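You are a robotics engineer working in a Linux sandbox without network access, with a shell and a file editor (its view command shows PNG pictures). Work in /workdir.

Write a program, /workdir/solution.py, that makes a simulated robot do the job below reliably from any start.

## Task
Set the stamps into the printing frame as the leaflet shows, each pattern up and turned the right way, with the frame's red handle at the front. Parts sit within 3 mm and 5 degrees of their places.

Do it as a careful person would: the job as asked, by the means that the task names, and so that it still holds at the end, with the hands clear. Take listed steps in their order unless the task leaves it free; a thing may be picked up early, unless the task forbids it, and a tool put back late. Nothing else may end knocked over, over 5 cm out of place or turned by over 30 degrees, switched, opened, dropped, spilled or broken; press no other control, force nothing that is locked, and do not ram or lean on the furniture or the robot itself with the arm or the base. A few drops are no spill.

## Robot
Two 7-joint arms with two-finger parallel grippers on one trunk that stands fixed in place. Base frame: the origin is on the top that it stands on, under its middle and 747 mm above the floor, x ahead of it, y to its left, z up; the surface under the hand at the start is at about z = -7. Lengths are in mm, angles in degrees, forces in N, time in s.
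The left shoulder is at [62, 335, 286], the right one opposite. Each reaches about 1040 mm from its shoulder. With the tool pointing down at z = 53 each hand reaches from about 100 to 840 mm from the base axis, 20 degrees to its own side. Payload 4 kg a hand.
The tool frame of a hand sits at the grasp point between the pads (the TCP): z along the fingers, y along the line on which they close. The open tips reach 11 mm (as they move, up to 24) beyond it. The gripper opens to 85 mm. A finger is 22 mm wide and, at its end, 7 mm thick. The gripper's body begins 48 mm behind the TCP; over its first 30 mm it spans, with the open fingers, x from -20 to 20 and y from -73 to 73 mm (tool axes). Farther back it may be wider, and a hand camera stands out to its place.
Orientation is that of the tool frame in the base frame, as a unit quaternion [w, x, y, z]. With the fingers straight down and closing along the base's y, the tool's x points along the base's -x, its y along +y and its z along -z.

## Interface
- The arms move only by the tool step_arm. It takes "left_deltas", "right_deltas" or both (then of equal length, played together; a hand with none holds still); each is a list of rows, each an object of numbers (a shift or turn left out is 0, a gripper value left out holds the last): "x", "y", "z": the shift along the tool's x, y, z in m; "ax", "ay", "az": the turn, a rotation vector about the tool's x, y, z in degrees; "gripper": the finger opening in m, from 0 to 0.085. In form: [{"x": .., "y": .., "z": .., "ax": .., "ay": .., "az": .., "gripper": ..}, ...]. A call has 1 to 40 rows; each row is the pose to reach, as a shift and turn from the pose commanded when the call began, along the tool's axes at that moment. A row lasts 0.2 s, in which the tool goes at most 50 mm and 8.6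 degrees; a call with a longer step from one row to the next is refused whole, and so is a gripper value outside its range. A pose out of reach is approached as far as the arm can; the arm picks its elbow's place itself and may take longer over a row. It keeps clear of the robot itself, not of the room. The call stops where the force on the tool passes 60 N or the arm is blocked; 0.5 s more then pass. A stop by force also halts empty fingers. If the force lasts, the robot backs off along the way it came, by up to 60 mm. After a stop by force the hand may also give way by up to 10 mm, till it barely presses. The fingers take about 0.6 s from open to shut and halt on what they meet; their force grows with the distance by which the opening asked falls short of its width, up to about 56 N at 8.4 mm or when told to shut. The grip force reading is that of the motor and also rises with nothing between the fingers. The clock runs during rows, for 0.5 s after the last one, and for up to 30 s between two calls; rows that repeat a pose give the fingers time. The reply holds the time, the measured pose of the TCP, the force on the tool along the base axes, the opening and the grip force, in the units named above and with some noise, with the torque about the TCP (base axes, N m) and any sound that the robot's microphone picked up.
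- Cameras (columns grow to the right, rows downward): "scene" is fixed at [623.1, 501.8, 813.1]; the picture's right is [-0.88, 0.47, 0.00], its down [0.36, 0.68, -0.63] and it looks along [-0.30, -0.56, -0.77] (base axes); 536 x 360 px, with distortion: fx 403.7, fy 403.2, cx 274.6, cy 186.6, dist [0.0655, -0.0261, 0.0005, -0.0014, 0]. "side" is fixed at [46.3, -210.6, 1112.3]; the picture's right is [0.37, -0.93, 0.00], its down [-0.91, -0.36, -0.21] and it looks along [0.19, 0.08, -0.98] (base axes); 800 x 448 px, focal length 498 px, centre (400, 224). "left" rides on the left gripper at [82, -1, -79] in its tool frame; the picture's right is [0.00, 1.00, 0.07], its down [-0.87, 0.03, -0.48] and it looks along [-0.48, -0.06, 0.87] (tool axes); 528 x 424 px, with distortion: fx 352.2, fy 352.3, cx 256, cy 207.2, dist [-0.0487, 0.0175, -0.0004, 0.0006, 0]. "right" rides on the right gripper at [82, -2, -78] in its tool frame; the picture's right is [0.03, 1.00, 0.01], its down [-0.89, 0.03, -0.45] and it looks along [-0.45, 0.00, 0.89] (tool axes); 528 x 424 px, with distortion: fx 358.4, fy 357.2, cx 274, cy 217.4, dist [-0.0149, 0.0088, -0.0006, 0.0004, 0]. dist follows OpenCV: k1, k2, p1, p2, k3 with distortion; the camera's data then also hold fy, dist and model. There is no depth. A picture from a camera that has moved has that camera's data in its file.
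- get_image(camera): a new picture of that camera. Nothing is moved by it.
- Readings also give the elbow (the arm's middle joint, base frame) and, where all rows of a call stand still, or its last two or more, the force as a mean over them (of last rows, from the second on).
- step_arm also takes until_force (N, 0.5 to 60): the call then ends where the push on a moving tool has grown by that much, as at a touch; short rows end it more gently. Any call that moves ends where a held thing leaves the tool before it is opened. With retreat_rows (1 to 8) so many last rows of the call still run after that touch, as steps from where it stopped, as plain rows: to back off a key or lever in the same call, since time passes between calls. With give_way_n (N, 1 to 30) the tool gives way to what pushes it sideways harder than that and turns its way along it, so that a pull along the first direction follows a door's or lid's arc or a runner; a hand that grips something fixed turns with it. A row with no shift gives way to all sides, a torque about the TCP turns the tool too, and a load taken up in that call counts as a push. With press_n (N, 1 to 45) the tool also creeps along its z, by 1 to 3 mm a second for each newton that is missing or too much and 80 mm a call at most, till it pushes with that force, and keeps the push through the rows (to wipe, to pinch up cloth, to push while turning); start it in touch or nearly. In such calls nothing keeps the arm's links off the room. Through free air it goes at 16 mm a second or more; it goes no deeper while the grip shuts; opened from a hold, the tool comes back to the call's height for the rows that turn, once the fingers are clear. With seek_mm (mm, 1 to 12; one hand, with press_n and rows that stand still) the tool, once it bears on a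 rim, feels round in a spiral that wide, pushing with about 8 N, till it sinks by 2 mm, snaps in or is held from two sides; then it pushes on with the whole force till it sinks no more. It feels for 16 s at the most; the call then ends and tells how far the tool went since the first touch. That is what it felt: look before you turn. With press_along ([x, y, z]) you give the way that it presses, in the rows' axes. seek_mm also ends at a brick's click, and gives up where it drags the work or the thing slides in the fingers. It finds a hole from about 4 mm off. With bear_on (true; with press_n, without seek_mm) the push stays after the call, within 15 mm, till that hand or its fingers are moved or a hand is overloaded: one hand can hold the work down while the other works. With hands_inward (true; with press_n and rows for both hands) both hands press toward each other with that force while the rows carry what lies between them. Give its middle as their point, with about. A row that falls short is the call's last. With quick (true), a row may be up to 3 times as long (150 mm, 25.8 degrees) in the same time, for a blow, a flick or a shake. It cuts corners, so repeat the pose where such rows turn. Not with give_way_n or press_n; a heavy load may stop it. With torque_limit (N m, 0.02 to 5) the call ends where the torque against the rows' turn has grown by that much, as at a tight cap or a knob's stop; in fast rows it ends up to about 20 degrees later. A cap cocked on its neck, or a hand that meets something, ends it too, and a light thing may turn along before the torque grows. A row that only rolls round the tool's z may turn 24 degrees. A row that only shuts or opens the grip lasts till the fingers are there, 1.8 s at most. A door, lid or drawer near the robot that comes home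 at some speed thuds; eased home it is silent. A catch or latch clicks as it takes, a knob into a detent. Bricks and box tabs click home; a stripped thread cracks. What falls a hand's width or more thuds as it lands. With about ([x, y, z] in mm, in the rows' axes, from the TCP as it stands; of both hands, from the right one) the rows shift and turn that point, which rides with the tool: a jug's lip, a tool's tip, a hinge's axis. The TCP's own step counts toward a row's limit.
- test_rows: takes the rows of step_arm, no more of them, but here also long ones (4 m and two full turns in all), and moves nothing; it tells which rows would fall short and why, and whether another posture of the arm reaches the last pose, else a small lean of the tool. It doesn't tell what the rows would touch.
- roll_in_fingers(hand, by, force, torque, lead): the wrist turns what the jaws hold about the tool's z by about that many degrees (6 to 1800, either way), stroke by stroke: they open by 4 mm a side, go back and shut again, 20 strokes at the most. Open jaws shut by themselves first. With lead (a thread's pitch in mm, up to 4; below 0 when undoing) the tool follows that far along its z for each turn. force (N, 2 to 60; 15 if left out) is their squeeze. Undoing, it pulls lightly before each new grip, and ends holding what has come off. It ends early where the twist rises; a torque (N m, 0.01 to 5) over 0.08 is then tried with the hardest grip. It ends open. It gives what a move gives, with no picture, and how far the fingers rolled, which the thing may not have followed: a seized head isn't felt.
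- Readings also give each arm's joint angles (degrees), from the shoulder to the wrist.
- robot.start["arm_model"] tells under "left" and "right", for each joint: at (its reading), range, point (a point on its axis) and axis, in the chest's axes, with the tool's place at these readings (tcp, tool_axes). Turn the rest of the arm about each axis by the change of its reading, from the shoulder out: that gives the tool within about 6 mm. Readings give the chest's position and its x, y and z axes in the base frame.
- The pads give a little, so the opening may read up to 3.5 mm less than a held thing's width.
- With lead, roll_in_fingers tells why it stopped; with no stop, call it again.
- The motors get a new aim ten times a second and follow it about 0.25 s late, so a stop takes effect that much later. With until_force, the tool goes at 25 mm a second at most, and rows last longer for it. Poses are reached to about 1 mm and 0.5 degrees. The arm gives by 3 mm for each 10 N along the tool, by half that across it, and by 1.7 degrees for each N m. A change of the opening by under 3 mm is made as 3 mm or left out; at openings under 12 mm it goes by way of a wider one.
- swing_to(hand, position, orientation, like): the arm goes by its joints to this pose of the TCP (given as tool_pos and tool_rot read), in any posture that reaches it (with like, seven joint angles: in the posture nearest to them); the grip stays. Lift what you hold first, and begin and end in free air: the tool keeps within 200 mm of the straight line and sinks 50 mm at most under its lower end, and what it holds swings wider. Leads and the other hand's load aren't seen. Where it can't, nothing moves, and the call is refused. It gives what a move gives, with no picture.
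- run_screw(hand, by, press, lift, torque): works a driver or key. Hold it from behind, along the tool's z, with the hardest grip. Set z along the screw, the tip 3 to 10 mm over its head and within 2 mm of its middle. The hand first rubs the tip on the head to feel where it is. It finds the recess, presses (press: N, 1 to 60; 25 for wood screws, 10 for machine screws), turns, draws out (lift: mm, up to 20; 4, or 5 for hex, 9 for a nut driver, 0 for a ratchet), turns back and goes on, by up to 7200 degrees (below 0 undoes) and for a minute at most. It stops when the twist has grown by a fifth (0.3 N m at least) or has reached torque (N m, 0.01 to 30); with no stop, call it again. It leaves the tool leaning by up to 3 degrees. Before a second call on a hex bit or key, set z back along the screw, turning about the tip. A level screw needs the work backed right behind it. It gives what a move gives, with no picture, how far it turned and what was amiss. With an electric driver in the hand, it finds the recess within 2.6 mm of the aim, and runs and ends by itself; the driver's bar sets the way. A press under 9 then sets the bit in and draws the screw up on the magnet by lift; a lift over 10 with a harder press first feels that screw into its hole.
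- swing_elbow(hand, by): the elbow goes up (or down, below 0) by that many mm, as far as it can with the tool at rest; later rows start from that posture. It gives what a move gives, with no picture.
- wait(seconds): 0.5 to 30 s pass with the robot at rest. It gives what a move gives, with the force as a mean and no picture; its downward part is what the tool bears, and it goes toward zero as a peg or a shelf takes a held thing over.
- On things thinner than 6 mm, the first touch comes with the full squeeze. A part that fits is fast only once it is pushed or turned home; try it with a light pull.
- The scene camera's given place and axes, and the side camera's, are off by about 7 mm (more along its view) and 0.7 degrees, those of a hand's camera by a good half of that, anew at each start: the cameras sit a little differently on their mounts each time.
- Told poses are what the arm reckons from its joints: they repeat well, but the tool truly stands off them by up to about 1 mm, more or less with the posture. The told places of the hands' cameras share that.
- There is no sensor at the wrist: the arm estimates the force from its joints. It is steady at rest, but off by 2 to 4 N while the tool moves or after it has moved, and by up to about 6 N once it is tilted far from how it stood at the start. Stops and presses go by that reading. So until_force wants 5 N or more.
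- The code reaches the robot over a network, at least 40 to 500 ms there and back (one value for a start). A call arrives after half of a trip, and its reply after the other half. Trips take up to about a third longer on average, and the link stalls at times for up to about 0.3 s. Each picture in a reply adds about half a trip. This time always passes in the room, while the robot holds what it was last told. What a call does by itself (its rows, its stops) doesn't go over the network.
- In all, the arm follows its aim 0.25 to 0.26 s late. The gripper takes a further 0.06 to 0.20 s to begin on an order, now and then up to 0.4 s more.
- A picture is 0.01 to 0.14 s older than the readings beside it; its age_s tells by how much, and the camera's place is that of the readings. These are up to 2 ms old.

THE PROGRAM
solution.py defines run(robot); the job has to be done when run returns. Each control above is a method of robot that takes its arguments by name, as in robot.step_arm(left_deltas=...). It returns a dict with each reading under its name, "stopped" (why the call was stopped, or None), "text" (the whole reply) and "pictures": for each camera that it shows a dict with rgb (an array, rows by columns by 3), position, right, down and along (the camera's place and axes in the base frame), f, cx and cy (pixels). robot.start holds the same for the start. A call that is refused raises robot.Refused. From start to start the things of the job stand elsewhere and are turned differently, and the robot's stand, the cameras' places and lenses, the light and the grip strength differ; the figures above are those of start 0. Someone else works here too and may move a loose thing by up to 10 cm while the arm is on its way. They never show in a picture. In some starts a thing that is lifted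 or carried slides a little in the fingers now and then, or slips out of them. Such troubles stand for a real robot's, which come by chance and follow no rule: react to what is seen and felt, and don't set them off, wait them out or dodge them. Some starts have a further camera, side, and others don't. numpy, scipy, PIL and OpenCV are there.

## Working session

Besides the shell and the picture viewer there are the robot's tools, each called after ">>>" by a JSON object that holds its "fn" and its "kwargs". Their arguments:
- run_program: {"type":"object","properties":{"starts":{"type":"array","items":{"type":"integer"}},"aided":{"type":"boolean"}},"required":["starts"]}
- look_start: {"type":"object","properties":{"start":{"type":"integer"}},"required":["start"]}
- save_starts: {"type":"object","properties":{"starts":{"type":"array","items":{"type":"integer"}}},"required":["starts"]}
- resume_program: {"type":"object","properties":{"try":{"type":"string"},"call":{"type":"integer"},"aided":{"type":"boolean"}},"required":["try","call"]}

Start 0 reads:
t: 0.0
left_tool_pos: [368.8, 75.3, 323.6]
left_tool_rot: [0.002, 0.001, 1.0, 0.0]
left_contact_force: [0.0, 0.0, 0.0]
left_wrist_torque: [0.0, 0.0, 0.0]
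left_finger_gap: 85.1
left_grip_force: 0.1
left_joint angles: [27.5, 13.4, -15.2, 88.6, 3.7, 78.4, 137.0]
left_elbow: [147.0, 291.1, 695.9]
right_tool_pos: [457.3, -293.8, 270.7]
right_tool_rot: [0.001, 0.001, 1.0, 0.0]
right_contact_force: [0.0, 0.0, 0.0]
right_wrist_torque: [0.0, 0.0, 0.0]
right_finger_gap: 85.1
right_grip_force: 0.1
right_joint angles: [-43.9, 42.5, -88.7, 94.9, 42.6, 85.5, 131.4]
right_elbow: [253.0, -532.1, 599.9]
chest position: [-0.0, 0.0, 285.8]
chest axes: [[1.0, -0.0004, 0.0], [0.0004, 1.0, 0.0], [0.0, 0.0, 1.0]]
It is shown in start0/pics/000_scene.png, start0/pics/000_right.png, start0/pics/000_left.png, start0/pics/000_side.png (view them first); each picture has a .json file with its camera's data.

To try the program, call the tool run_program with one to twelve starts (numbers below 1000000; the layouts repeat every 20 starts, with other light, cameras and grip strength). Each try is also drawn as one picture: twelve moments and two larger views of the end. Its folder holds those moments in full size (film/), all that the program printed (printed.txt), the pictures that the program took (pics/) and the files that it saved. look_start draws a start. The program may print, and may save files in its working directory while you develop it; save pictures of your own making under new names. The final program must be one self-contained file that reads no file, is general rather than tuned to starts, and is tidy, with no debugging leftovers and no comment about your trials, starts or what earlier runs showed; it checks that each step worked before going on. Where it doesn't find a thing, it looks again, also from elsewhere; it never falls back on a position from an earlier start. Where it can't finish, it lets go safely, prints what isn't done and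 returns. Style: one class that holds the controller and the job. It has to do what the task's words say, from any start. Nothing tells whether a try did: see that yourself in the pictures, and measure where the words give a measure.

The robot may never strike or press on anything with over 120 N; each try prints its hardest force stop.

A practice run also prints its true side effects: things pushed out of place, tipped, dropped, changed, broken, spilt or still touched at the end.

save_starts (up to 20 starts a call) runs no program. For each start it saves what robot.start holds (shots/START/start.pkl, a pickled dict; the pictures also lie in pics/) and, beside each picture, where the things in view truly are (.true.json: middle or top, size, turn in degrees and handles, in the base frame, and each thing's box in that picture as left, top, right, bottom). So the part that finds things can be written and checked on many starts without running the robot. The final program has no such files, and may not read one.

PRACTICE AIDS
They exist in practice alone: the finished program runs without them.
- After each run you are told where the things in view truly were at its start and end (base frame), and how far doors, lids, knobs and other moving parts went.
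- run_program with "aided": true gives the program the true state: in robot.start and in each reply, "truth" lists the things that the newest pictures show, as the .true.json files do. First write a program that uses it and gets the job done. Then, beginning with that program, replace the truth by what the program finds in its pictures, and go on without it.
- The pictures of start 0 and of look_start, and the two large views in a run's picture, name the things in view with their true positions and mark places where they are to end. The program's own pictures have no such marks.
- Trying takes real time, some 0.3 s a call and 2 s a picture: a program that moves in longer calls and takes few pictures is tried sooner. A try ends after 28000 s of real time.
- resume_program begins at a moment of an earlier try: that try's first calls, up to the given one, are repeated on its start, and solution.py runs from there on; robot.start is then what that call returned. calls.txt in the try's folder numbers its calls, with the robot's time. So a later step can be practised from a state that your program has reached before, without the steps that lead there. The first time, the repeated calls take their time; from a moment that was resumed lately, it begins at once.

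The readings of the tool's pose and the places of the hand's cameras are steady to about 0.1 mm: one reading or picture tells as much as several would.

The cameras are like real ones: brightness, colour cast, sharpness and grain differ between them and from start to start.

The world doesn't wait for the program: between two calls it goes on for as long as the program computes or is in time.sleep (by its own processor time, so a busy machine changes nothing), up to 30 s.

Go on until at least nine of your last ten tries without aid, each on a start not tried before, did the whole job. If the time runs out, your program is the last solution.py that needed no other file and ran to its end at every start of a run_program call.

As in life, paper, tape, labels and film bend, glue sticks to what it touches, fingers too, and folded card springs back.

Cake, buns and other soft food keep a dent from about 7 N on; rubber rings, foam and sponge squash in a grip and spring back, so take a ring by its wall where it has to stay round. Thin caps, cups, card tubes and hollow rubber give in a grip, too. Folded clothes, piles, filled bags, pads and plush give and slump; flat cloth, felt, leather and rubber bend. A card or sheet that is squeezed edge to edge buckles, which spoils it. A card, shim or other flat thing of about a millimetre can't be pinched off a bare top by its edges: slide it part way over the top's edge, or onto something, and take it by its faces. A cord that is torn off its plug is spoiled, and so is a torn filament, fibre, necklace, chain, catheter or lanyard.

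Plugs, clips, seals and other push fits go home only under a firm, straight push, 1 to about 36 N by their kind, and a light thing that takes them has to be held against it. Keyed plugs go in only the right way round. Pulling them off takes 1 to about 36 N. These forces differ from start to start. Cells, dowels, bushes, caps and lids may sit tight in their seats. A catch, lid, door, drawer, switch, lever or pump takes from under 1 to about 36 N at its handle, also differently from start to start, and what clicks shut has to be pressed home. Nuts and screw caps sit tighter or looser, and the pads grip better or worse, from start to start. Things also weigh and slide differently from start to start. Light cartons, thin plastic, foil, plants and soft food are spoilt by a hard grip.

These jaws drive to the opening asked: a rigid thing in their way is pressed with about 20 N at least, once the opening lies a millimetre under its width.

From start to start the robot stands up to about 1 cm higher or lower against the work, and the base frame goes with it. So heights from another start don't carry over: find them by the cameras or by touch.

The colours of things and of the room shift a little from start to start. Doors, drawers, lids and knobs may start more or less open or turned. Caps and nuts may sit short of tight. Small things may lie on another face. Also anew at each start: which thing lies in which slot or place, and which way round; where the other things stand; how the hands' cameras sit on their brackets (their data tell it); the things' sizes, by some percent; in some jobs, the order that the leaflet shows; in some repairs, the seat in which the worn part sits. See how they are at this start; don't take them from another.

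```bash
cd /workdir; ls -laR . | head -50; cat start0/pics/*.json; nproc; free -g; python3 -V; pip list 2>/dev/null
```

```text
.:
total 16
drwxr-xr-x  4 agent agent 4096 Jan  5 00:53 .
drwxr-xr-x 22 root  root  4096 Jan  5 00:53 ..
drwxr-xr-x  2 agent agent 4096 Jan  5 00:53 pics
drwxr-xr-x  3 agent agent 4096 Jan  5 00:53 start0

./pics:
total 8
drwxr-xr-x 2 agent agent 4096 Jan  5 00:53 .
drwxr-xr-x 4 agent agent 4096 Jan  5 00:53 ..

./start0:
total 12
drwxr-xr-x 3 agent agent 4096 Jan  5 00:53 .
drwxr-xr-x 4 agent agent 4096 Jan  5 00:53 ..
drwxr-xr-x 2 agent agent 4096 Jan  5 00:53 pics

./start0/pics:
total 1464
drwxr-xr-x 2 agent agent   4096 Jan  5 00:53 .
drwxr-xr-x 3 agent agent   4096 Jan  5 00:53 ..
-rw-r--r-- 1 agent agent    274 Jan  1  1970 000_left.json
-rw-r--r-- 1 agent agent 318042 Jan  1  1970 000_left.png
-rw-r--r-- 1 agent agent    277 Jan  1  1970 000_right.json
-rw-r--r-- 1 agent agent 284183 Jan  1  1970 000_right.png
-rw-r--r-- 1 agent agent    272 Jan  1  1970 000_scene.json
-rw-r--r-- 1 agent agent 328580 Jan  1  1970 000_scene.png
-rw-r--r-- 1 agent agent    196 Jan  1  1970 000_side.json
-rw-r--r-- 1 agent agent 534195 Jan  1  1970 000_side.png
{"position": [286.5, 73.9, 403.0], "right": [0.0013, 0.9977, -0.0672], "down": [0.8721, 0.0317, 0.4883], "along": [0.4893, -0.0593, -0.8701], "f": 352.2, "cx": 256.0, "cy": 207.2, "fy": 352.3, "dist": [-0.0487, 0.0175, -0.0004, 0.0006, 0], "model": "radial", "age_s": 0.029}{"position": [375.9, -295.9, 348.7], "right": [-0.0258, 0.9996, -0.0136], "down": [0.8919, 0.0292, 0.4514], "along": [0.4516, -0.0006, -0.8923], "f": 358.4, "cx": 274.0, "cy": 217.4, "fy": 357.2, "dist": [-0.0149, 0.0088, -0.0006, 0.0004, 0], "model": "radial", "age_s": 0.047}{"position": [623.1, 501.8, 813.1], "right": [-0.8835,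 0.4684, 0.0], "down": [0.3626, 0.684, -0.633], "along": [-0.2965, -0.5593, -0.7741], "f": 403.7, "cx": 274.6, "cy": 186.6, "fy": 403.2, "dist": [0.0655, -0.0261, 0.0005, -0.0014, 0], "model": "radial", "age_s": 0.026}{"position": [46.3, -210.6, 1112.3], "right": [0.3698, -0.9291, 0.0], "down": [-0.9092, -0.3619, -0.2061], "along": [0.1914, 0.0762, -0.9785], "f": 497.8, "cx": 400.0, "cy": 224.0, "age_s": 0.044}2
               total        used        free      shared  buff/cache   available
Mem:               3           0           3           0           0           3
Swap:              0           0           0
Python 3.13.15
```

View /workdir/start0/pics/000_scene.png

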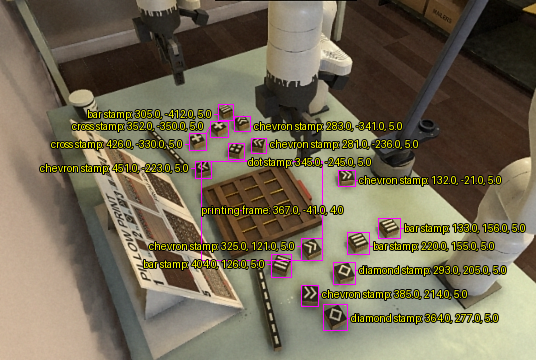

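View /workdir/start0/pics/000_right.png

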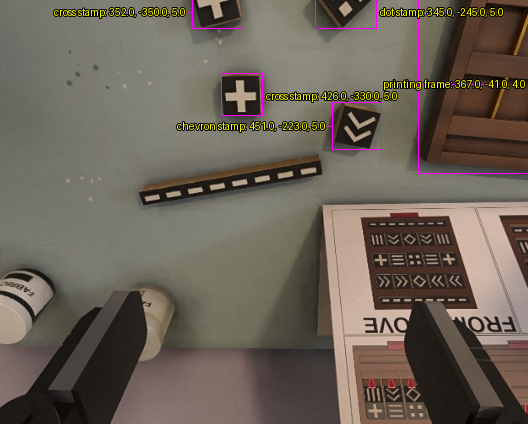

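View /workdir/start0/pics/000_left.png

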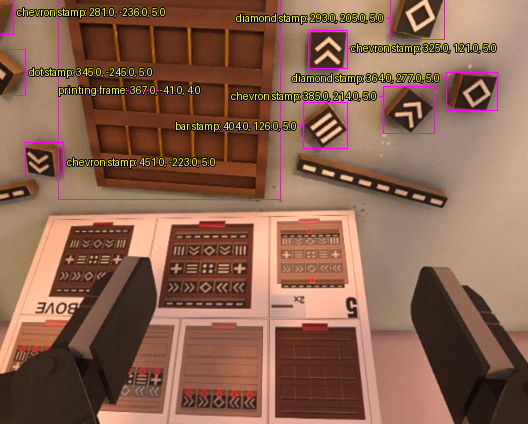

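View /workdir/start0/pics/000_side.png

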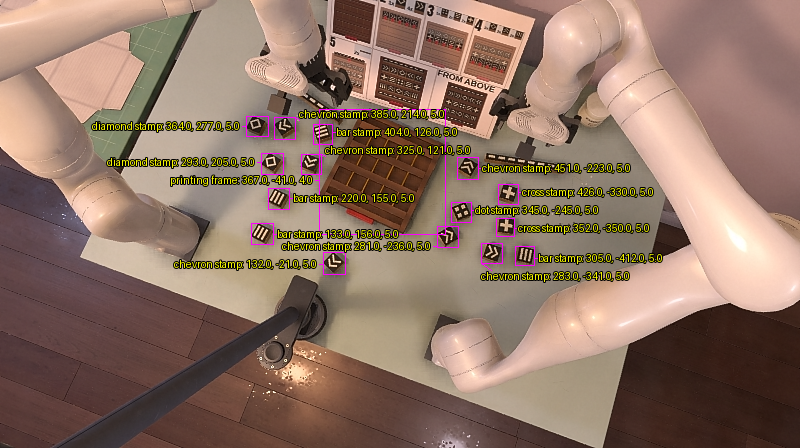

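>>> {"fn": "save_starts", "kwargs": {"starts": [0,1,2,3,4,5,6,7,8,9,10,11,12,13,14,15,16,17,18,19]}}

```text
shots/0: start.pkl, pics/000_scene.true.json, pics/000_right.true.json, pics/000_left.true.json, pics/000_side.true.json
shots/1: start.pkl, pics/000_scene.true.json, pics/000_right.true.json, pics/000_left.true.json, pics/000_side.true.json
shots/2: start.pkl, pics/000_scene.true.json, pics/000_right.true.json, pics/000_left.true.json, pics/000_side.true.json
shots/3: start.pkl, pics/000_scene.true.json, pics/000_right.true.json, pics/000_left.true.json, pics/000_side.true.json
shots/4: start.pkl, pics/000_scene.true.json, pics/000_right.true.json, pics/000_left.true.json, pics/000_side.true.json
shots/5: start.pkl, pics/000_scene.true.json, pics/000_right.true.json, pics/000_left.true.json, pics/000_side.true.json
shots/6: start.pkl, pics/000_scene.true.json, pics/000_right.true.json, pics/000_left.true.json, pics/000_side.true.json
shots/7: start.pkl, pics/000_scene.true.json, pics/000_right.true.json, pics/000_left.true.json, pics/000_side.true.json
shots/8: start.pkl, pics/000_scene.true.json, pics/000_right.true.json, pics/000_left.true.json, pics/000_side.true.json
shots/9: start.pkl, pics/000_scene.true.json, pics/000_right.true.json, pics/000_left.true.json, pics/000_side.true.json
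shots/10: start.pkl, pics/000_scene.true.json, pics/000_right.true.json, pics/000_left.true.json, pics/000_side.true.json
shots/11: start.pkl, pics/000_scene.true.json, pics/000_right.true.json, pics/000_left.true.json, pics/000_side.true.json
shots/12: start.pkl, pics/000_scene.true.json, pics/000_right.true.json, pics/000_left.true.json, pics/000_side.true.json
shots/13: start.pkl, pics/000_scene.true.json, pics/000_right.true.json, pics/000_left.true.json, pics/000_side.true.json
shots/14: start.pkl, pics/000_scene.true.json, pics/000_right.true.json, pics/000_left.true.json, pics/000_side.true.json
shots/15: start.pkl, pics/000_scene.true.json, pics/000_right.true.json, pics/000_left.true.json, pics/000_side.true.json
shots/16: start.pkl, pics/000_scene.true.json, pics/000_right.true.json, pics/000_left.true.json, pics/000_side.true.json
shots/17: start.pkl, pics/000_scene.true.json, pics/000_right.true.json, pics/000_left.true.json, pics/000_side.true.json
shots/18: start.pkl, pics/000_scene.true.json, pics/000_right.true.json, pics/000_left.true.json, pics/000_side.true.json
shots/19: start.pkl, pics/000_scene.true.json, pics/000_right.true.json, pics/000_left.true.json, pics/000_side.true.json
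```

>>> {"fn": "look_start", "kwargs": {"start": 1}}

```text
t: 0.0
left_tool_pos: [444.2, 118.8, 244.0]
left_tool_rot: [0.0, 0.0, 1.0, 0.0]
left_contact_force: [0.0, 0.0, 0.0]
left_wrist_torque: [0.0, 0.0, 0.0]
left_finger_gap: 85.2
left_grip_force: 0.1
left_joint angles: [4.7, 24.9, -35.0, 91.7, 15.0, 68.2, 137.2]
left_elbow: [234.0, 322.1, 669.0]
right_tool_pos: [493.6, -227.7, 300.0]
right_tool_rot: [0.0, 0.001, 1.0, 0.0]
right_contact_force: [0.0, 0.0, 0.0]
right_wrist_torque: [0.0, 0.0, 0.0]
right_finger_gap: 85.2
right_grip_force: 0.1
right_joint angles: [-23.8, 31.1, -61.5, 82.7, 27.3, 82.2, 142.1]
right_elbow: [251.0, -423.9, 649.1]
chest position: [0.1, 0.1, 285.8]
chest axes: [[1.0, -0.0002, 0.0], [0.0002, 1.0, 0.0], [0.0, 0.0, 1.0]]
pictures: runs/002_start1/pics/000_scene.png, runs/002_start1/pics/000_right.png, runs/002_start1/pics/000_left.png, runs/002_start1/pics/000_side.png
```

```bash
cd /workdir; ls shots/0 shots/0/pics; cat shots/0/pics/000_side.true.json; echo; cat shots/0/pics/000_left.true.json; python3 -c "
import pickle
d=pickle.load(open('shots/0/start.pkl','rb'))
for k,v in d.items():
    if k=='pictures':
        for c,p in v.items(): print(c,{a:(b if a!='rgb' else b.shape) for a,b in p.items()})
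    else: print(k,repr(v))
import cv2,scipy,numpy;print(cv2.__version__,scipy.__version__,numpy.__version__)
"; python3 -c "import matplotlib"; python3 -c "import torch";python3 -c "import sklearn"; python3 -c "import numba"; which gcc
```

```text
shots/0:
pics
start.pkl

shots/0/pics:
000_left.json
000_left.png
000_left.true.json
000_right.json
000_right.png
000_right.true.json
000_scene.json
000_scene.png
000_scene.true.json
000_side.json
000_side.png
000_side.true.json
{"time_s": 0.0, "things": [{"name": "printing frame", "centre": [367.0, -41.0, 4.0], "size": [212.0, 243.0, 23.0], "yaw": -93.0, "tilt": 0, "foot_top_z": [-7.0, 16.0], "box": [319, 109, 445, 234]}, {"name": "chevron stamp", "centre": [325.0, 121.0, 5.0], "size": [34.0, 34.0, 24.0], "yaw": -180.0, "tilt": 0, "foot_top_z": [-7.0, 17.0], "box": [301, 154, 321, 174]}, {"name": "chevron stamp", "centre": [385.0, 214.0, 5.0], "size": [34.0, 34.0, 24.0], "yaw": 147.0, "tilt": 0, "foot_top_z": [-7.0, 17.0], "box": [274, 117, 295, 139]}, {"name": "diamond stamp", "centre": [293.0, 205.0, 5.0], "size": [34.0, 34.0, 24.0], "yaw": 80.0, "tilt": 0, "foot_top_z": [-7.0, 17.0], "box": [261, 153, 283, 174]}, {"name": "chevron stamp", "centre": [132.0, -21.0, 5.0], "size": [34.0, 34.0, 24.0], "yaw": 159.0, "tilt": 0, "foot_top_z": [-7.0, 17.0], "box": [323, 252, 345, 274]}, {"name": "chevron stamp", "centre": [283.0, -341.0, 5.0], "size": [34.0, 34.0, 24.0], "yaw": -88.0, "tilt": 0, "foot_top_z": [-7.0, 17.0], "box": [481, 243, 502, 263]}, {"name": "cross stamp", "centre": [352.0, -350.0, 5.0], "size": [34.0, 34.0, 24.0], "yaw": -166.0, "tilt": 0, "foot_top_z": [-7.0, 17.0], "box": [496, 218, 514, 236]}, {"name": "bar stamp", "centre": [133.0, 156.0, 5.0], "size": [34.0, 34.0, 24.0], "yaw": 175.0, "tilt": 0, "foot_top_z":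 [-7.0, 17.0], "box": [251, 223, 273, 244]}, {"name": "dot stamp", "centre": [345.0, -245.0, 5.0], "size": [34.0, 34.0, 24.0], "yaw": -136.0, "tilt": 0, "foot_top_z": [-7.0, 17.0], "box": [451, 202, 471, 222]}, {"name": "bar stamp", "centre": [305.0, -412.0, 5.0], "size": [34.0, 34.0, 24.0], "yaw": 8.0, "tilt": 0, "foot_top_z": [-7.0, 17.0], "box": [515, 246, 534, 265]}, {"name": "cross stamp", "centre": [426.0, -330.0, 5.0], "size": [34.0, 34.0, 24.0], "yaw": 3.0, "tilt": 0, "foot_top_z": [-7.0, 17.0], "box": [498, 184, 518, 204]}, {"name": "bar stamp", "centre": [404.0, 126.0, 5.0], "size": [34.0, 34.0, 24.0], "yaw": -50.0, "tilt": 0, "foot_top_z": [-7.0, 17.0], "box": [313, 124, 332, 144]}, {"name": "chevron stamp", "centre": [281.0, -236.0, 5.0], "size": [34.0, 34.0, 24.0], "yaw": -38.0, "tilt": 0, "foot_top_z": [-7.0, 17.0], "box": [437, 226, 458, 247]}, {"name": "diamond stamp", "centre": [364.0, 277.0, 5.0], "size": [34.0, 34.0, 24.0], "yaw": 88.0, "tilt": 0, "foot_top_z": [-7.0, 17.0], "box": [246, 116, 268, 136]}, {"name": "chevron stamp", "centre": [451.0, -223.0, 5.0], "size": [34.0, 34.0, 24.0], "yaw": -10.0, "tilt": 0, "foot_top_z": [-7.0, 17.0], "box": [457, 157, 478, 179]}, {"name": "bar stamp", "centre": [220.0, 155.0, 5.0], "size": [34.0, 34.0, 24.0], "yaw": 176.0, "tilt": 0, "foot_top_z": [-7.0, 17.0], "box": [268, 188, 289, 209]}]}
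{"time_s": 0.0, "things": [{"name": "printing frame", "centre": [367.0, -41.0, 4.0], "size": [212.0, 243.0, 23.0], "yaw": -93.0, "tilt": 0, "foot_top_z": [-7.0, 16.0], "box": [58, -17, 280, 199]}, {"name": "chevron stamp", "centre": [325.0, 121.0, 5.0], "size": [34.0, 34.0, 24.0], "yaw": -180.0, "tilt": 0, "foot_top_z": [-7.0, 17.0], "box": [308, 30, 347, 68]}, {"name": "chevron stamp", "centre": [385.0, 214.0, 5.0], "size": [34.0, 34.0, 24.0], "yaw": 147.0, "tilt": 0, "foot_top_z": [-7.0, 17.0], "box": [383, 86, 434, 133]}, {"name": "diamond stamp", "centre": [293.0, 205.0, 5.0], "size": [34.0, 34.0, 24.0], "yaw": 80.0, "tilt": 0, "foot_top_z": [-7.0, 17.0], "box": [390, -8, 444, 39]}, {"name": "chevron stamp", "centre": [132.0, -21.0, 5.0], "size": [34.0, 34.0, 24.0], "yaw": 159.0, "tilt": 0, "foot_top_z": [-7.0, 17.0]}, {"name": "chevron stamp", "centre": [283.0, -341.0, 5.0], "size": [34.0, 34.0, 24.0], "yaw": -88.0, "tilt": 0, "foot_top_z": [-7.0, 17.0]}, {"name": "cross stamp", "centre": [352.0, -350.0, 5.0], "size": [34.0, 34.0, 24.0], "yaw": -166.0, "tilt": 0, "foot_top_z": [-7.0, 17.0]}, {"name": "bar stamp", "centre": [133.0, 156.0, 5.0], "size": [34.0, 34.0, 24.0], "yaw": 175.0, "tilt": 0, "foot_top_z": [-7.0, 17.0]}, {"name": "dot stamp", "centre": [345.0, -245.0, 5.0], "size": [34.0, 34.0, 24.0], "yaw": -136.0, "tilt": 0, "foot_top_z": [-7.0, 17.0], "box": [-20, 49, 25, 95]}, {"name": "bar stamp", "centre": [305.0, -412.0, 5.0], "size": [34.0, 34.0, 24.0], "yaw": 8.0, "tilt": 0, "foot_top_z": [-7.0, 17.0]}, {"name": "cross stamp", "centre": [426.0, -330.0, 5.0], "size": [34.0, 34.0, 24.0], "yaw": 3.0, "tilt": 0, "foot_top_z": [-7.0, 17.0]}, {"name": "bar stamp", "centre": [404.0, 126.0, 5.0], "size": [34.0, 34.0, 24.0], "yaw": -50.0, "tilt": 0, "foot_top_z":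 [-7.0, 17.0], "box": [303, 102, 347, 148]}, {"name": "chevron stamp", "centre": [281.0, -236.0, 5.0], "size": [34.0, 34.0, 24.0], "yaw": -38.0, "tilt": 0, "foot_top_z": [-7.0, 17.0], "box": [-19, -14, 13, 34]}, {"name": "diamond stamp", "centre": [364.0, 277.0, 5.0], "size": [34.0, 34.0, 24.0], "yaw": 88.0, "tilt": 0, "foot_top_z": [-7.0, 17.0], "box": [446, 72, 497, 110]}, {"name": "chevron stamp", "centre": [451.0, -223.0, 5.0], "size": [34.0, 34.0, 24.0], "yaw": -10.0, "tilt": 0, "foot_top_z": [-7.0, 17.0], "box": [25, 142, 63, 177]}, {"name": "bar stamp", "centre": [220.0, 155.0, 5.0], "size": [34.0, 34.0, 24.0], "yaw": 176.0, "tilt": 0, "foot_top_z": [-7.0, 17.0]}]}stopped None
text 't: 0.0\nleft_tool_pos: [368.8, 75.3, 323.6]\nleft_tool_rot: [0.002, 0.001, 1.0, 0.0]\nleft_contact_force: [0.0, 0.0, 0.0]\nleft_wrist_torque: [0.0, 0.0, 0.0]\nleft_finger_gap: 85.1\nleft_grip_force: 0.1\nleft_joint angles: [27.5, 13.4, -15.2, 88.6, 3.7, 78.4, 137.0]\nleft_elbow: [147.0, 291.1, 695.9]\nright_tool_pos: [457.3, -293.8, 270.7]\nright_tool_rot: [0.001, 0.001, 1.0, 0.0]\nright_contact_force: [0.0, 0.0, 0.0]\nright_wrist_torque: [0.0, 0.0, 0.0]\nright_finger_gap: 85.1\nright_grip_force: 0.1\nright_joint angles: [-43.9, 42.5, -88.7, 94.9, 42.6, 85.5, 131.4]\nright_elbow: [253.0, -532.1, 599.9]\nchest position: [-0.0, 0.0, 285.8]\nchest axes: [[1.0, -0.0004, 0.0], [0.0004, 1.0, 0.0], [0.0, 0.0, 1.0]]'
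t 0.0
left_tool_pos [368.8, 75.3, 323.6]
left_tool_rot [0.002, 0.001, 1.0, 0.0]
left_contact_force [0.0, 0.0, 0.0]
left_wrist_torque [0.0, 0.0, 0.0]
left_finger_gap 85.1
left_grip_force 0.1
left_joint angles [27.5, 13.4, -15.2, 88.6, 3.7, 78.4, 137.0]
left_elbow [147.0, 291.1, 695.9]
right_tool_pos [457.3, -293.8, 270.7]
right_tool_rot [0.001, 0.001, 1.0, 0.0]
right_contact_force [0.0, 0.0, 0.0]
right_wrist_torque [0.0, 0.0, 0.0]
right_finger_gap 85.1
right_grip_force 0.1
right_joint angles [-43.9, 42.5, -88.7, 94.9, 42.6, 85.5, 131.4]
right_elbow [253.0, -532.1, 599.9]
chest position [-0.0, 0.0, 285.8]
chest axes [[1.0, -0.0004, 0.0], [0.0004, 1.0, 0.0], [0.0, 0.0, 1.0]]
scene {'position': array([623.1, 501.8, 813.1]), 'right': array([-0.8835,  0.4684,  0.    ]), 'down': array([ 0.3626,  0.684 , -0.633 ]), 'along': array([-0.2965, -0.5593, -0.7741]), 'f': 403.7, 'cx': 274.6, 'cy': 186.6, 'fy': 403.2, 'dist': array([ 0.0655, -0.0261,  0.0005, -0.0014,  0.    ]), 'model': 'radial', 'age_s': 0.026, 'rgb': (360, 536, 3)}
right {'position': array([ 375.9, -295.9,  348.7]), 'right': array([-0.0258,  0.9996, -0.0136]), 'down': array([0.8919, 0.0292, 0.4514]), 'along': array([ 4.516e-01, -6.000e-04, -8.923e-01]), 'f': 358.4, 'cx': 274.0, 'cy': 217.4, 'fy': 357.2, 'dist': array([-0.0149,  0.0088, -0.0006,  0.0004,  0.    ]), 'model': 'radial', 'age_s': 0.047, 'rgb': (424, 528, 3)}
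left {'position': array([286.5,  73.9, 403. ]), 'right': array([ 0.0013,  0.9977, -0.0672]), 'down': array([0.8721, 0.0317, 0.4883]), 'along': array([ 0.4893, -0.0593, -0.8701]), 'f': 352.2, 'cx': 256.0, 'cy': 207.2, 'fy': 352.3, 'dist': array([-0.0487,  0.0175, -0.0004,  0.0006,  0.    ]), 'model': 'radial', 'age_s': 0.029, 'rgb': (424, 528, 3)}
side {'position': array([  46.3, -210.6, 1112.3]), 'right': array([ 0.3698, -0.9291,  0.    ]), 'down': array([-0.9092, -0.3619, -0.2061]), 'along': array([ 0.1914,  0.0762, -0.9785]), 'f': 497.8, 'cx': 400.0, 'cy': 224.0, 'age_s': 0.044, 'rgb': (448, 800, 3)}
arm_model {'left': {'at': [27.53, 13.35, -15.2, 88.65, 3.66, 78.36, 136.97], 'range': [[-175.0, 175.0], [-126.0, 126.0], [-175.0, 175.0], [2.0, 145.0], [-175.0, 175.0], [-117.0, 117.0], [-175.0, 175.0]], 'point': [[60.0, 330.0, -128.3], [62.5, 334.8, 0.0], [108.5, 318.0, 204.7], [147.3, 290.8, 409.8], [292.3, 146.7, 368.5], [368.1, 75.7, 347.4], [368.4, 75.6, 179.9]], 'axis': [[0.0, 0.0, -1.0], [0.4622, 0.8868, 0.0], [0.2048, -0.1067, 0.973], [0.6722, 0.7379, -0.0605], [0.7161, -0.6687, -0.1998], [0.6828, 0.7306, 0.0021], [0.0028, 0.0002, -1.0]], 'slides': [False, False, False, False, False, False, False], 'tcp': [368.8, 75.7, 37.9], 'tool_axes': [[-1.0, 0.0006, -0.0028], [0.0006, 1.0, 0.0002], [0.0028, 0.0002, -1.0]]}, 'right': {'at': [-43.87, 42.48, -88.74, 94.91, 42.64, 85.48, 131.39], 'range': [[-175.0, 175.0], [-126.0, 126.0], [-175.0, 175.0], [2.0, 145.0], [-175.0, 175.0], [-117.0, 117.0], [-175.0, 175.0]], 'point': [[60.0, -330.0, -128.3], [56.3, -333.9, 0.0], [154.3, -436.9, 155.2], [253.4, -532.0, 314.7], [387.7, -373.0, 302.7], [457.6, -293.7, 294.5], [457.6, -293.5, 127.0]], 'axis': [[0.0, 0.0, 1.0], [0.693, 0.721, 0.0], [-0.4869, 0.4679, -0.7376], [-0.5164, 0.5269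, 0.6751], [-0.6603, -0.7469, 0.0779], [-0.7492, 0.6623, -0.0004], [-0.0009, -0.0005, 1.0]], 'slides': [False, False, False, False, False, False, False], 'tcp': [457.7, -293.5, -15.0], 'tool_axes': [[-1.0, 0.0015, -0.0009], [0.0015, 1.0, 0.0005], [0.0009, 0.0005, -1.0]]}}
4.12.0 1.16.1 2.3.5Traceback (most recent call last):
  File "<string>", line 1, in <module>
    import matplotlib
ModuleNotFoundError: No module named 'matplotlib'
Traceback (most recent call last):
  File "<string>", line 1, in <module>
    import torch
ModuleNotFoundError: No module named 'torch'
Traceback (most recent call last):
  File "<string>", line 1, in <module>
    import sklearn
ModuleNotFoundError: No module named 'sklearn'
Traceback (most recent call last):
  File "<string>", line 1, in <module>
    import numba
ModuleNotFoundError: No module named 'numba'
which: no gcc in (/usr/local/sbin:/usr/local/bin:/usr/sbin:/usr/bin:/sbin:/bin)
```

View /workdir/runs/002_start1/pics/000_side.png

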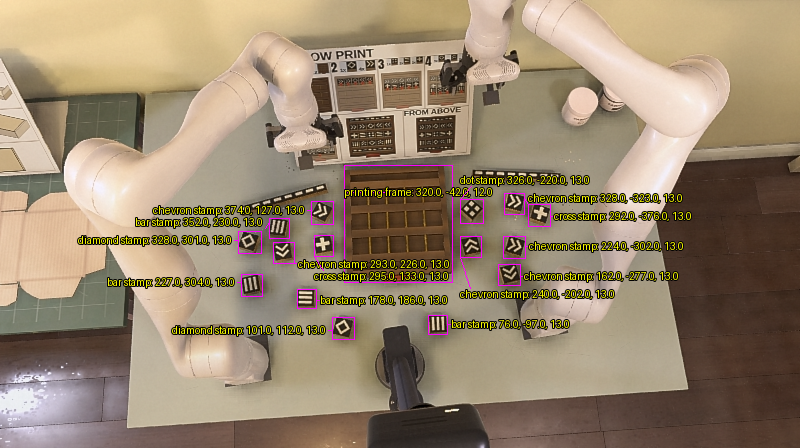

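View /workdir/runs/002_start1/pics/000_scene.png

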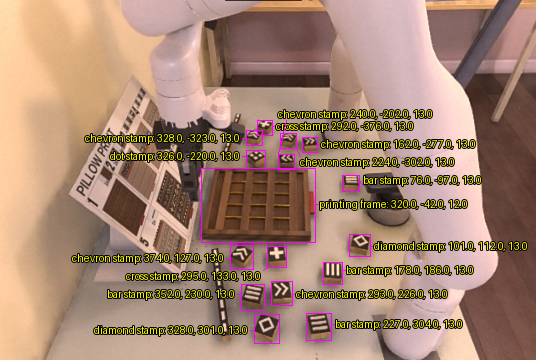

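```bash
cd /workdir; mkdir -p tmp; cat > mont.py <<'E'
import pickle,cv2,numpy as np,json
for cam in ['side','scene','left','right']:
    ims=[]
    for s in range(20):
        d=pickle.load(open(f'shots/{s}/start.pkl','rb'))
        p=d['pictures'].get(cam)
        if p is None: print('no',cam,s); im=np.zeros((448,800,3),np.uint8)
        else: im=p['rgb'][:,:,::-1].copy()
        if cam in('left','right') : print(cam,s,im.shape,p['f'],p['cx'],p['cy'],p['dist'], np.round(p['position']-np.array(d[cam+'_tool_pos']),1),p['along'],d[cam+'_tool_pos'])
        cv2.putText(im,str(s),(5,25),0,0.9,(0,255,255),2)
        ims.append(im)
    h,w=ims[0].shape[:2]
    ims=[cv2.resize(i,(w,h)) for i in ims]
    n=2 if cam=='side' else 3
    per=6 if cam=='side' else 9
    for k in range(0,20,per):
        g=ims[k:k+per]; g+= [np.zeros_like(g[0])]*(-len(g)%n)
        cv2.imwrite(f'tmp/m_{cam}_{k//per}.png',np.vstack([np.hstack(g[i:i+n]) for i in range(0,len(g),n)]))
for s in range(20):
    t=json.load(open(f'shots/{s}/pics/000_side.true.json'))['things']
    fr=[x for x in t if 'frame' in x['name']][0]
    st=[x for x in t if 'frame' not in x['name']]
    c=np.array([x['centre'] for x in st])
    from collections import Counter
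    print(s,fr['centre'],fr['size'],fr['yaw'],fr['foot_top_z'],len(st),{tuple(x['size']) for x in st},{x['tilt'] for x in st},c.min(0),c.max(0),dict(Counter(x['name'][:3] for x in st)))
E
python3 mont.py
```

```text
left 0 (424, 528, 3) 352.2 256.0 207.2 [-0.0487  0.0175 -0.0004  0.0006  0.    ] [-82.3  -1.4  79.4] [ 0.4893 -0.0593 -0.8701] [368.8, 75.3, 323.6]
left 1 (424, 528, 3) 327.7 267.7 215.5 [-0.0316  0.0089  0.     -0.0004  0.    ] [-77.9   0.8  81.2] [ 0.3976 -0.0089 -0.9175] [444.2, 118.8, 244.0]
left 2 (424, 528, 3) 349.8 267.2 223.9 [-0.02    0.0196  0.0001 -0.0012  0.    ] [-79.3  -7.2  79.3] [ 0.4121 -0.0262 -0.9108] [424.1, 176.6, 313.1]
left 3 (424, 528, 3) 368.1 266.4 216.2 [-0.0398  0.0067 -0.0013 -0.0007  0.    ] [-82.   -6.2  83.6] [ 0.3572 -0.0403 -0.9332] [434.5, 149.6, 344.7]
left 4 (424, 528, 3) 369.2 266.7 219.6 [-0.0143 -0.0042  0.001  -0.0002  0.    ] [-79.1   1.6  80.4] [ 0.4517 -0.0302 -0.8917] [445.9, 113.8, 271.3]
left 5 (424, 528, 3) 362.7 266.7 210.7 [-0.0435  0.0257  0.0003 -0.0001  0.    ] [-78.2   0.7  77.7] [ 0.4929 -0.0666 -0.8676] [460.7, 289.6, 328.3]
left 6 (424, 528, 3) 333.6 276.5 210.9 [-0.0561  0.0036  0.0006 -0.0015  0.    ] [-75.8  -3.9  81. ] [ 0.3631 -0.0429 -0.9308] [498.5, 380.2, 262.4]
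left 7 (424, 528, 3) 329.2 265.4 206.0 [-0.0099 -0.0073  0.0003  0.0007  0.    ] [-81.2   3.2  81. ] [ 0.4587  0.0643 -0.8863] [405.9, 485.1, 333.0]
left 8 (424, 528, 3) 329.2 263.7 208.8 [-0.0523  0.014  -0.0017 -0.0003  0.    ] [-82.5   2.9  81.2] [ 0.4614  0.0501 -0.8857] [472.8, 267.9, 281.2]
left 9 (424, 528, 3) 350.6 263.9 219.1 [-0.0067 -0.0006 -0.0002  0.0015  0.    ] [-74.4   3.1  73.7] [ 0.4871 -0.0038 -0.8733] [432.7, 154.5, 305.3]
left 10 (424, 528, 3) 368.8 260.3 208.7 [-0.039   0.0065 -0.0012 -0.0023  0.    ] [-77.5   3.4  77.2] [ 0.4206  0.0669 -0.9048] [452.8, 78.8, 343.6]
left 11 (424, 528, 3) 322.2 254.1 208.6 [-0.0639  0.0182  0.0008  0.0004  0.    ] [-75.6   0.6  79.1] [ 0.3646  0.0232 -0.9308] [505.4, 371.2, 318.3]
left 12 (424, 528, 3) 373.5 264.3 210.2 [-0.0657  0.0064 -0.0002 -0.0005  0.    ] [-76.8   0.2  79.8] [ 0.3799 -0.0531 -0.9235] [480.6, 368.6, 319.0]
left 13 (424, 528, 3) 320.8 267.8 199.3 [-0.0495  0.0205 -0.0022  0.0003  0.    ] [-79.8  -2.8  79.8] [ 0.4928 -0.0099 -0.8701] [445.5, 114.9, 275.9]
left 14 (424, 528, 3) 333.2 248.2 222.4 [-0.0114 -0.0016 -0.001  -0.001   0.    ] [-82.3  -3.7  82.8] [ 0.4542  0.056  -0.8891] [379.4, 260.8, 328.0]
left 15 (424, 528, 3) 333.2 274.6 208.9 [-0.0629  0.002   0.0012 -0.0005  0.    ] [-77.9  -1.3  83.6] [ 0.4936  0.0038 -0.8697] [476.0, 262.5, 252.4]
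left 16 (424, 528, 3) 380.8 248.2 205.1 [-0.0734  0.0238  0.0015 -0.001   0.    ] [-79.8  -1.4  82.3] [ 0.4342 -0.0062 -0.9007] [465.0, 281.6, 250.0]
left 17 (424, 528, 3) 377.2 269.5 210.9 [-0.0666  0.0203  0.0005 -0.0021  0.    ] [-84.9   3.   84.4] [ 0.4758  0.0101 -0.8794] [432.0, 157.7, 242.9]
left 18 (424, 528, 3) 370.6 269.4 218.8 [-0.0149  0.0028 -0.0016 -0.0024  0.    ] [-83.4   5.3  80.2] [ 0.4688  0.0649 -0.8809] [446.6, 108.6, 251.2]
left 19 (424, 528, 3) 335.9 250.1 224.7 [-0.0023 -0.0049  0.0005  0.0003  0.    ] [-77.9   0.2  78.4] [ 0.4595 -0.0681 -0.8855] [499.3, 379.2, 309.9]
right 0 (424, 528, 3) 358.4 274.0 217.4 [-0.0149  0.0088 -0.0006  0.0004  0.    ] [-81.4  -2.1  78. ] [ 4.516e-01 -6.000e-04 -8.923e-01] [457.3, -293.8, 270.7]
right 1 (424, 528, 3) 388.6 264.5 218.2 [-0.0725  0.0001 -0.      0.0002  0.    ] [-78.9   1.4  81. ] [ 0.4345  0.0186 -0.9005] [493.6, -227.7, 300.0]
right 2 (424, 528, 3) 312.1 266.3 213.5 [-0.0252  0.0095  0.0019  0.0006  0.    ] [-80.3  -6.   80. ] [ 0.4058  0.0575 -0.9122] [480.1, -255.7, 289.8]
right 3 (424, 528, 3) 377.5 269.8 211.9 [-0.041  -0.0007 -0.0014 -0.0003  0.    ] [-79.7  -1.3  82.7] [ 0.3976  0.0228 -0.9172] [506.8, -195.2, 252.8]
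right 4 (424, 528, 3) 366.0 278.6 214.9 [-0.0723  0.006   0.0001 -0.0011  0.    ] [-81.8   0.   83.9] [ 0.5026 -0.0016 -0.8645] [482.9, -248.9, 310.5]
right 5 (424, 528, 3) 351.9 268.1 206.3 [-0.0345  0.0005 -0.0008  0.0004  0.    ] [-80.4   2.9  80. ] [ 0.5047  0.0603 -0.8612] [443.9, -118.7, 269.1]
right 6 (424, 528, 3) 344.9 257.3 223.7 [-0.0627  0.0205  0.0007  0.0003  0.    ] [-75.3   5.4  81.4] [ 0.4353 -0.0601 -0.8982] [450.0, -93.1, 304.5]
right 7 (424, 528, 3) 335.5 267.9 210.3 [-0.0604 -0.0053  0.0026 -0.0008  0.    ] [-81.9   2.3  82.7] [ 0.4849 -0.0213 -0.8743] [375.9, -17.1, 315.7]
right 8 (424, 528, 3) 388.1 250.3 207.1 [-0.0112  0.0017 -0.0007  0.001   0.    ] [-83.8  -4.   80.6] [ 0.3926 -0.0073 -0.9197] [433.0, -155.5, 321.3]
right 9 (424, 528, 3) 363.3 266.3 210.4 [-0.0004 -0.0171  0.0012  0.0005  0.    ] [-76.9   2.5  77.6] [ 0.3988  0.0143 -0.9169] [432.6, -154.7, 260.4]
right 10 (424, 528, 3) 325.7 269.9 211.5 [-0.0442  0.0223  0.0011  0.0008  0.    ] [-84.4   0.2  81.4] [ 0.4705 -0.0504 -0.8809] [449.2, -306.8, 330.1]
right 11 (424, 528, 3) 321.4 268.5 205.7 [-0.0676  0.0193 -0.0003  0.0004  0.    ] [-79.3  -0.5  78.2] [ 0.4038  0.0379 -0.9141] [440.6, -129.8, 293.1]
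right 12 (424, 528, 3) 353.7 265.9 211.5 [-0.0379  0.0049 -0.0002 -0.0016  0.    ] [-78.1   0.1  83.1] [ 0.4803  0.0399 -0.8762] [450.1, -95.4, 240.2]
right 13 (424, 528, 3) 352.7 272.2 216.9 [-0.0503  0.0065 -0.      0.001   0.    ] [-78.9  -5.8  77.6] [ 0.4235  0.0524 -0.9044] [477.0, -260.5, 269.9]
right 14 (424, 528, 3) 319.2 252.2 221.4 [-0.016  -0.0034  0.0007  0.0005  0.    ] [-80.4  -2.8  79. ] [ 0.4388  0.049  -0.8973] [446.0, -113.4, 265.9]
right 15 (424, 528, 3) 384.1 260.4 216.1 [-0.05    0.0321 -0.0019 -0.0032  0.    ] [-80.5  -5.   79. ] [ 0.4084  0.0674 -0.9103] [432.9, -155.1, 258.4]
right 16 (424, 528, 3) 359.3 251.8 220.1 [-0.0518  0.005   0.0006  0.0004  0.    ] [-78.1  -6.2  78.4] [ 0.3687 -0.     -0.9295] [374.1, -39.9, 290.3]
right 17 (424, 528, 3) 361.8 253.6 207.2 [-0.0151 -0.0134  0.     -0.0007  0.    ] [-83.8   6.2  83.8] [ 0.42    0.0587 -0.9057] [478.3, -258.8, 312.6]
right 18 (424, 528, 3) 307.6 271.6 212.9 [-0.0274  0.0033 -0.0008 -0.0012  0.    ] [-83.7   0.1  80.6] [ 0.3625 -0.0295 -0.9315] [416.9, -194.3, 328.1]
right 19 (424, 528, 3) 362.4 260.2 211.3 [-0.0678  0.0005 -0.0001 -0.0003  0.    ] [-82.8  -4.6  80.2] [ 0.374  -0.0238 -0.9272] [440.9, -131.4, 286.7]
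0 [367.0, -41.0, 4.0] [212.0, 243.0, 23.0] -93.0 [-7.0, 16.0] 15 {(34.0, 34.0, 24.0)} {0} [ 132. -412.    5.] [451. 277.   5.] {'che': 6, 'dia': 2, 'cro': 2, 'bar': 4, 'dot': 1}
1 [320.0, -42.0, 12.0] [237.0, 272.0, 26.0] -96.0 [-1.0, 25.0] 15 {(38.0, 38.0, 27.0)} {0} [  76. -376.   13.] [374. 304.  13.] {'che': 6, 'dia': 2, 'cro': 2, 'bar': 4, 'dot': 1}
2 [505.0, -25.0, 3.0] [234.0, 267.0, 25.0] -2.0 [-9.0, 16.0] 15 {(38.0, 38.0, 27.0)} {0} [ 152. -220.    4.] [803.  85.   4.] {'che': 6, 'dia': 2, 'cro': 2, 'bar': 4, 'dot': 1}
3 [254.0, -72.0, 6.0] [205.0, 235.0, 22.0] -84.0 [-5.0, 17.0] 15 {(33.0, 33.0, 24.0)} {0} [  95. -402.    7.] [436. 265.   7.] {'che': 6, 'dia': 2, 'cro': 2, 'bar': 4, 'dot': 1}
4 [279.0, -39.0, 6.0] [227.0, 259.0, 25.0] -100.0 [-6.0, 19.0] 15 {(37.0, 37.0, 26.0)} {0} [  67. -337.    7.] [375. 312.   7.] {'che': 6, 'dia': 2, 'cro': 2, 'bar': 4, 'dot': 1}
5 [316.0, -24.0, 4.0] [225.0, 258.0, 24.0] -67.0 [-8.0, 16.0] 15 {(37.0, 37.0, 26.0)} {0} [  21. -388.    5.] [418. 293.   5.] {'che': 6, 'dia': 2, 'cro': 2, 'bar': 4, 'dot': 1}
6 [326.0, 20.0, 5.0] [235.0, 269.0, 25.0] -84.0 [-8.0, 18.0] 15 {(38.0, 38.0, 27.0)} {0} [  91. -339.    6.] [428. 379.   6.] {'che': 6, 'dia': 2, 'cro': 2, 'bar': 4, 'dot': 1}
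7 [304.0, -7.0, 5.0] [231.0, 265.0, 25.0] -88.0 [-7.0, 18.0] 15 {(37.0, 37.0, 27.0)} {0} [  58. -348.    6.] [519. 292.   6.] {'che': 6, 'dia': 2, 'cro': 2, 'bar': 4, 'dot': 1}
8 [316.0, -140.0, 12.0] [219.0, 251.0, 24.0] -89.0 [0.0, 24.0] 15 {(36.0, 36.0, 25.0)} {0} [ 117. -387.   12.] [377. 159.  12.] {'che': 6, 'dia': 2, 'cro': 2, 'bar': 4, 'dot': 1}
9 [332.0, 11.0, 6.0] [239.0, 273.0, 26.0] -74.0 [-7.0, 19.0] 15 {(39.0, 39.0, 27.0)} {0} [  54. -275.    7.] [419. 307.   7.] {'che': 6, 'dia': 2, 'cro': 2, 'bar': 4, 'dot': 1}
10 [341.0, 9.0, 6.0] [221.0, 253.0, 24.0] -89.0 [-5.0, 18.0] 15 {(36.0, 36.0, 25.0)} {0} [ 113. -357.    7.] [386. 323.   7.] {'che': 6, 'dia': 2, 'cro': 2, 'bar': 4, 'dot': 1}
11 [360.0, 62.0, 11.0] [224.0, 256.0, 24.0] -77.0 [-1.0, 24.0] 15 {(36.0, 36.0, 26.0)} {0} [ 132. -266.   12.] [398. 375.  12.] {'che': 6, 'dia': 2, 'cro': 2, 'bar': 4, 'dot': 1}
12 [342.0, -8.0, 7.0] [239.0, 273.0, 26.0] -95.0 [-5.0, 20.0] 15 {(39.0, 39.0, 27.0)} {0} [ 125. -365.    8.] [400. 341.   8.] {'che': 6, 'dia': 2, 'cro': 2, 'bar': 4, 'dot': 1}
13 [267.0, -71.0, 5.0] [230.0, 264.0, 25.0] -79.0 [-7.0, 18.0] 15 {(37.0, 37.0, 26.0), (37.0, 37.0, 27.0)} {0} [  68. -387.    6.] [434. 247.   6.] {'che': 6, 'dia': 2, 'cro': 2, 'bar': 4, 'dot': 1}
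14 [282.0, -19.0, 10.0] [235.0, 269.0, 25.0] -106.0 [-2.0, 23.0] 15 {(38.0, 38.0, 27.0)} {0} [  52. -330.   11.] [395. 303.  11.] {'che': 6, 'dia': 2, 'cro': 2, 'bar': 4, 'dot': 1}
15 [332.0, -9.0, 5.0] [212.0, 242.0, 23.0] -86.0 [-6.0, 17.0] 15 {(34.0, 34.0, 24.0)} {0} [ 112. -352.    6.] [355. 320.   6.] {'che': 6, 'dia': 2, 'cro': 2, 'bar': 4, 'dot': 1}
16 [296.0, -28.0, 10.0] [228.0, 261.0, 25.0] -79.0 [-3.0, 22.0] 15 {(37.0, 37.0, 26.0)} {0} [ 119. -289.   11.] [446. 359.  11.] {'che': 6, 'dia': 2, 'cro': 2, 'bar': 4, 'dot': 1}
17 [371.0, -35.0, 9.0] [223.0, 255.0, 24.0] -91.0 [-3.0, 21.0] 15 {(36.0, 36.0, 26.0)} {0} [ 141. -356.   10.] [448. 351.  10.] {'che': 6, 'dia': 2, 'cro': 2, 'bar': 4, 'dot': 1}
18 [331.0, -58.0, 12.0] [236.0, 270.0, 26.0] -88.0 [-1.0, 25.0] 15 {(38.0, 38.0, 27.0)} {0} [  76. -336.   13.] [494. 259.  13.] {'che': 6, 'dia': 2, 'cro': 2, 'bar': 4, 'dot': 1}
19 [337.0, -54.0, 4.0] [224.0, 256.0, 24.0] -69.0 [-8.0, 16.0] 15 {(36.0, 36.0, 26.0)} {0} [  61. -373.    5.] [427. 340.   5.] {'che': 6, 'dia': 2, 'cro': 2, 'bar': 4, 'dot': 1}
```

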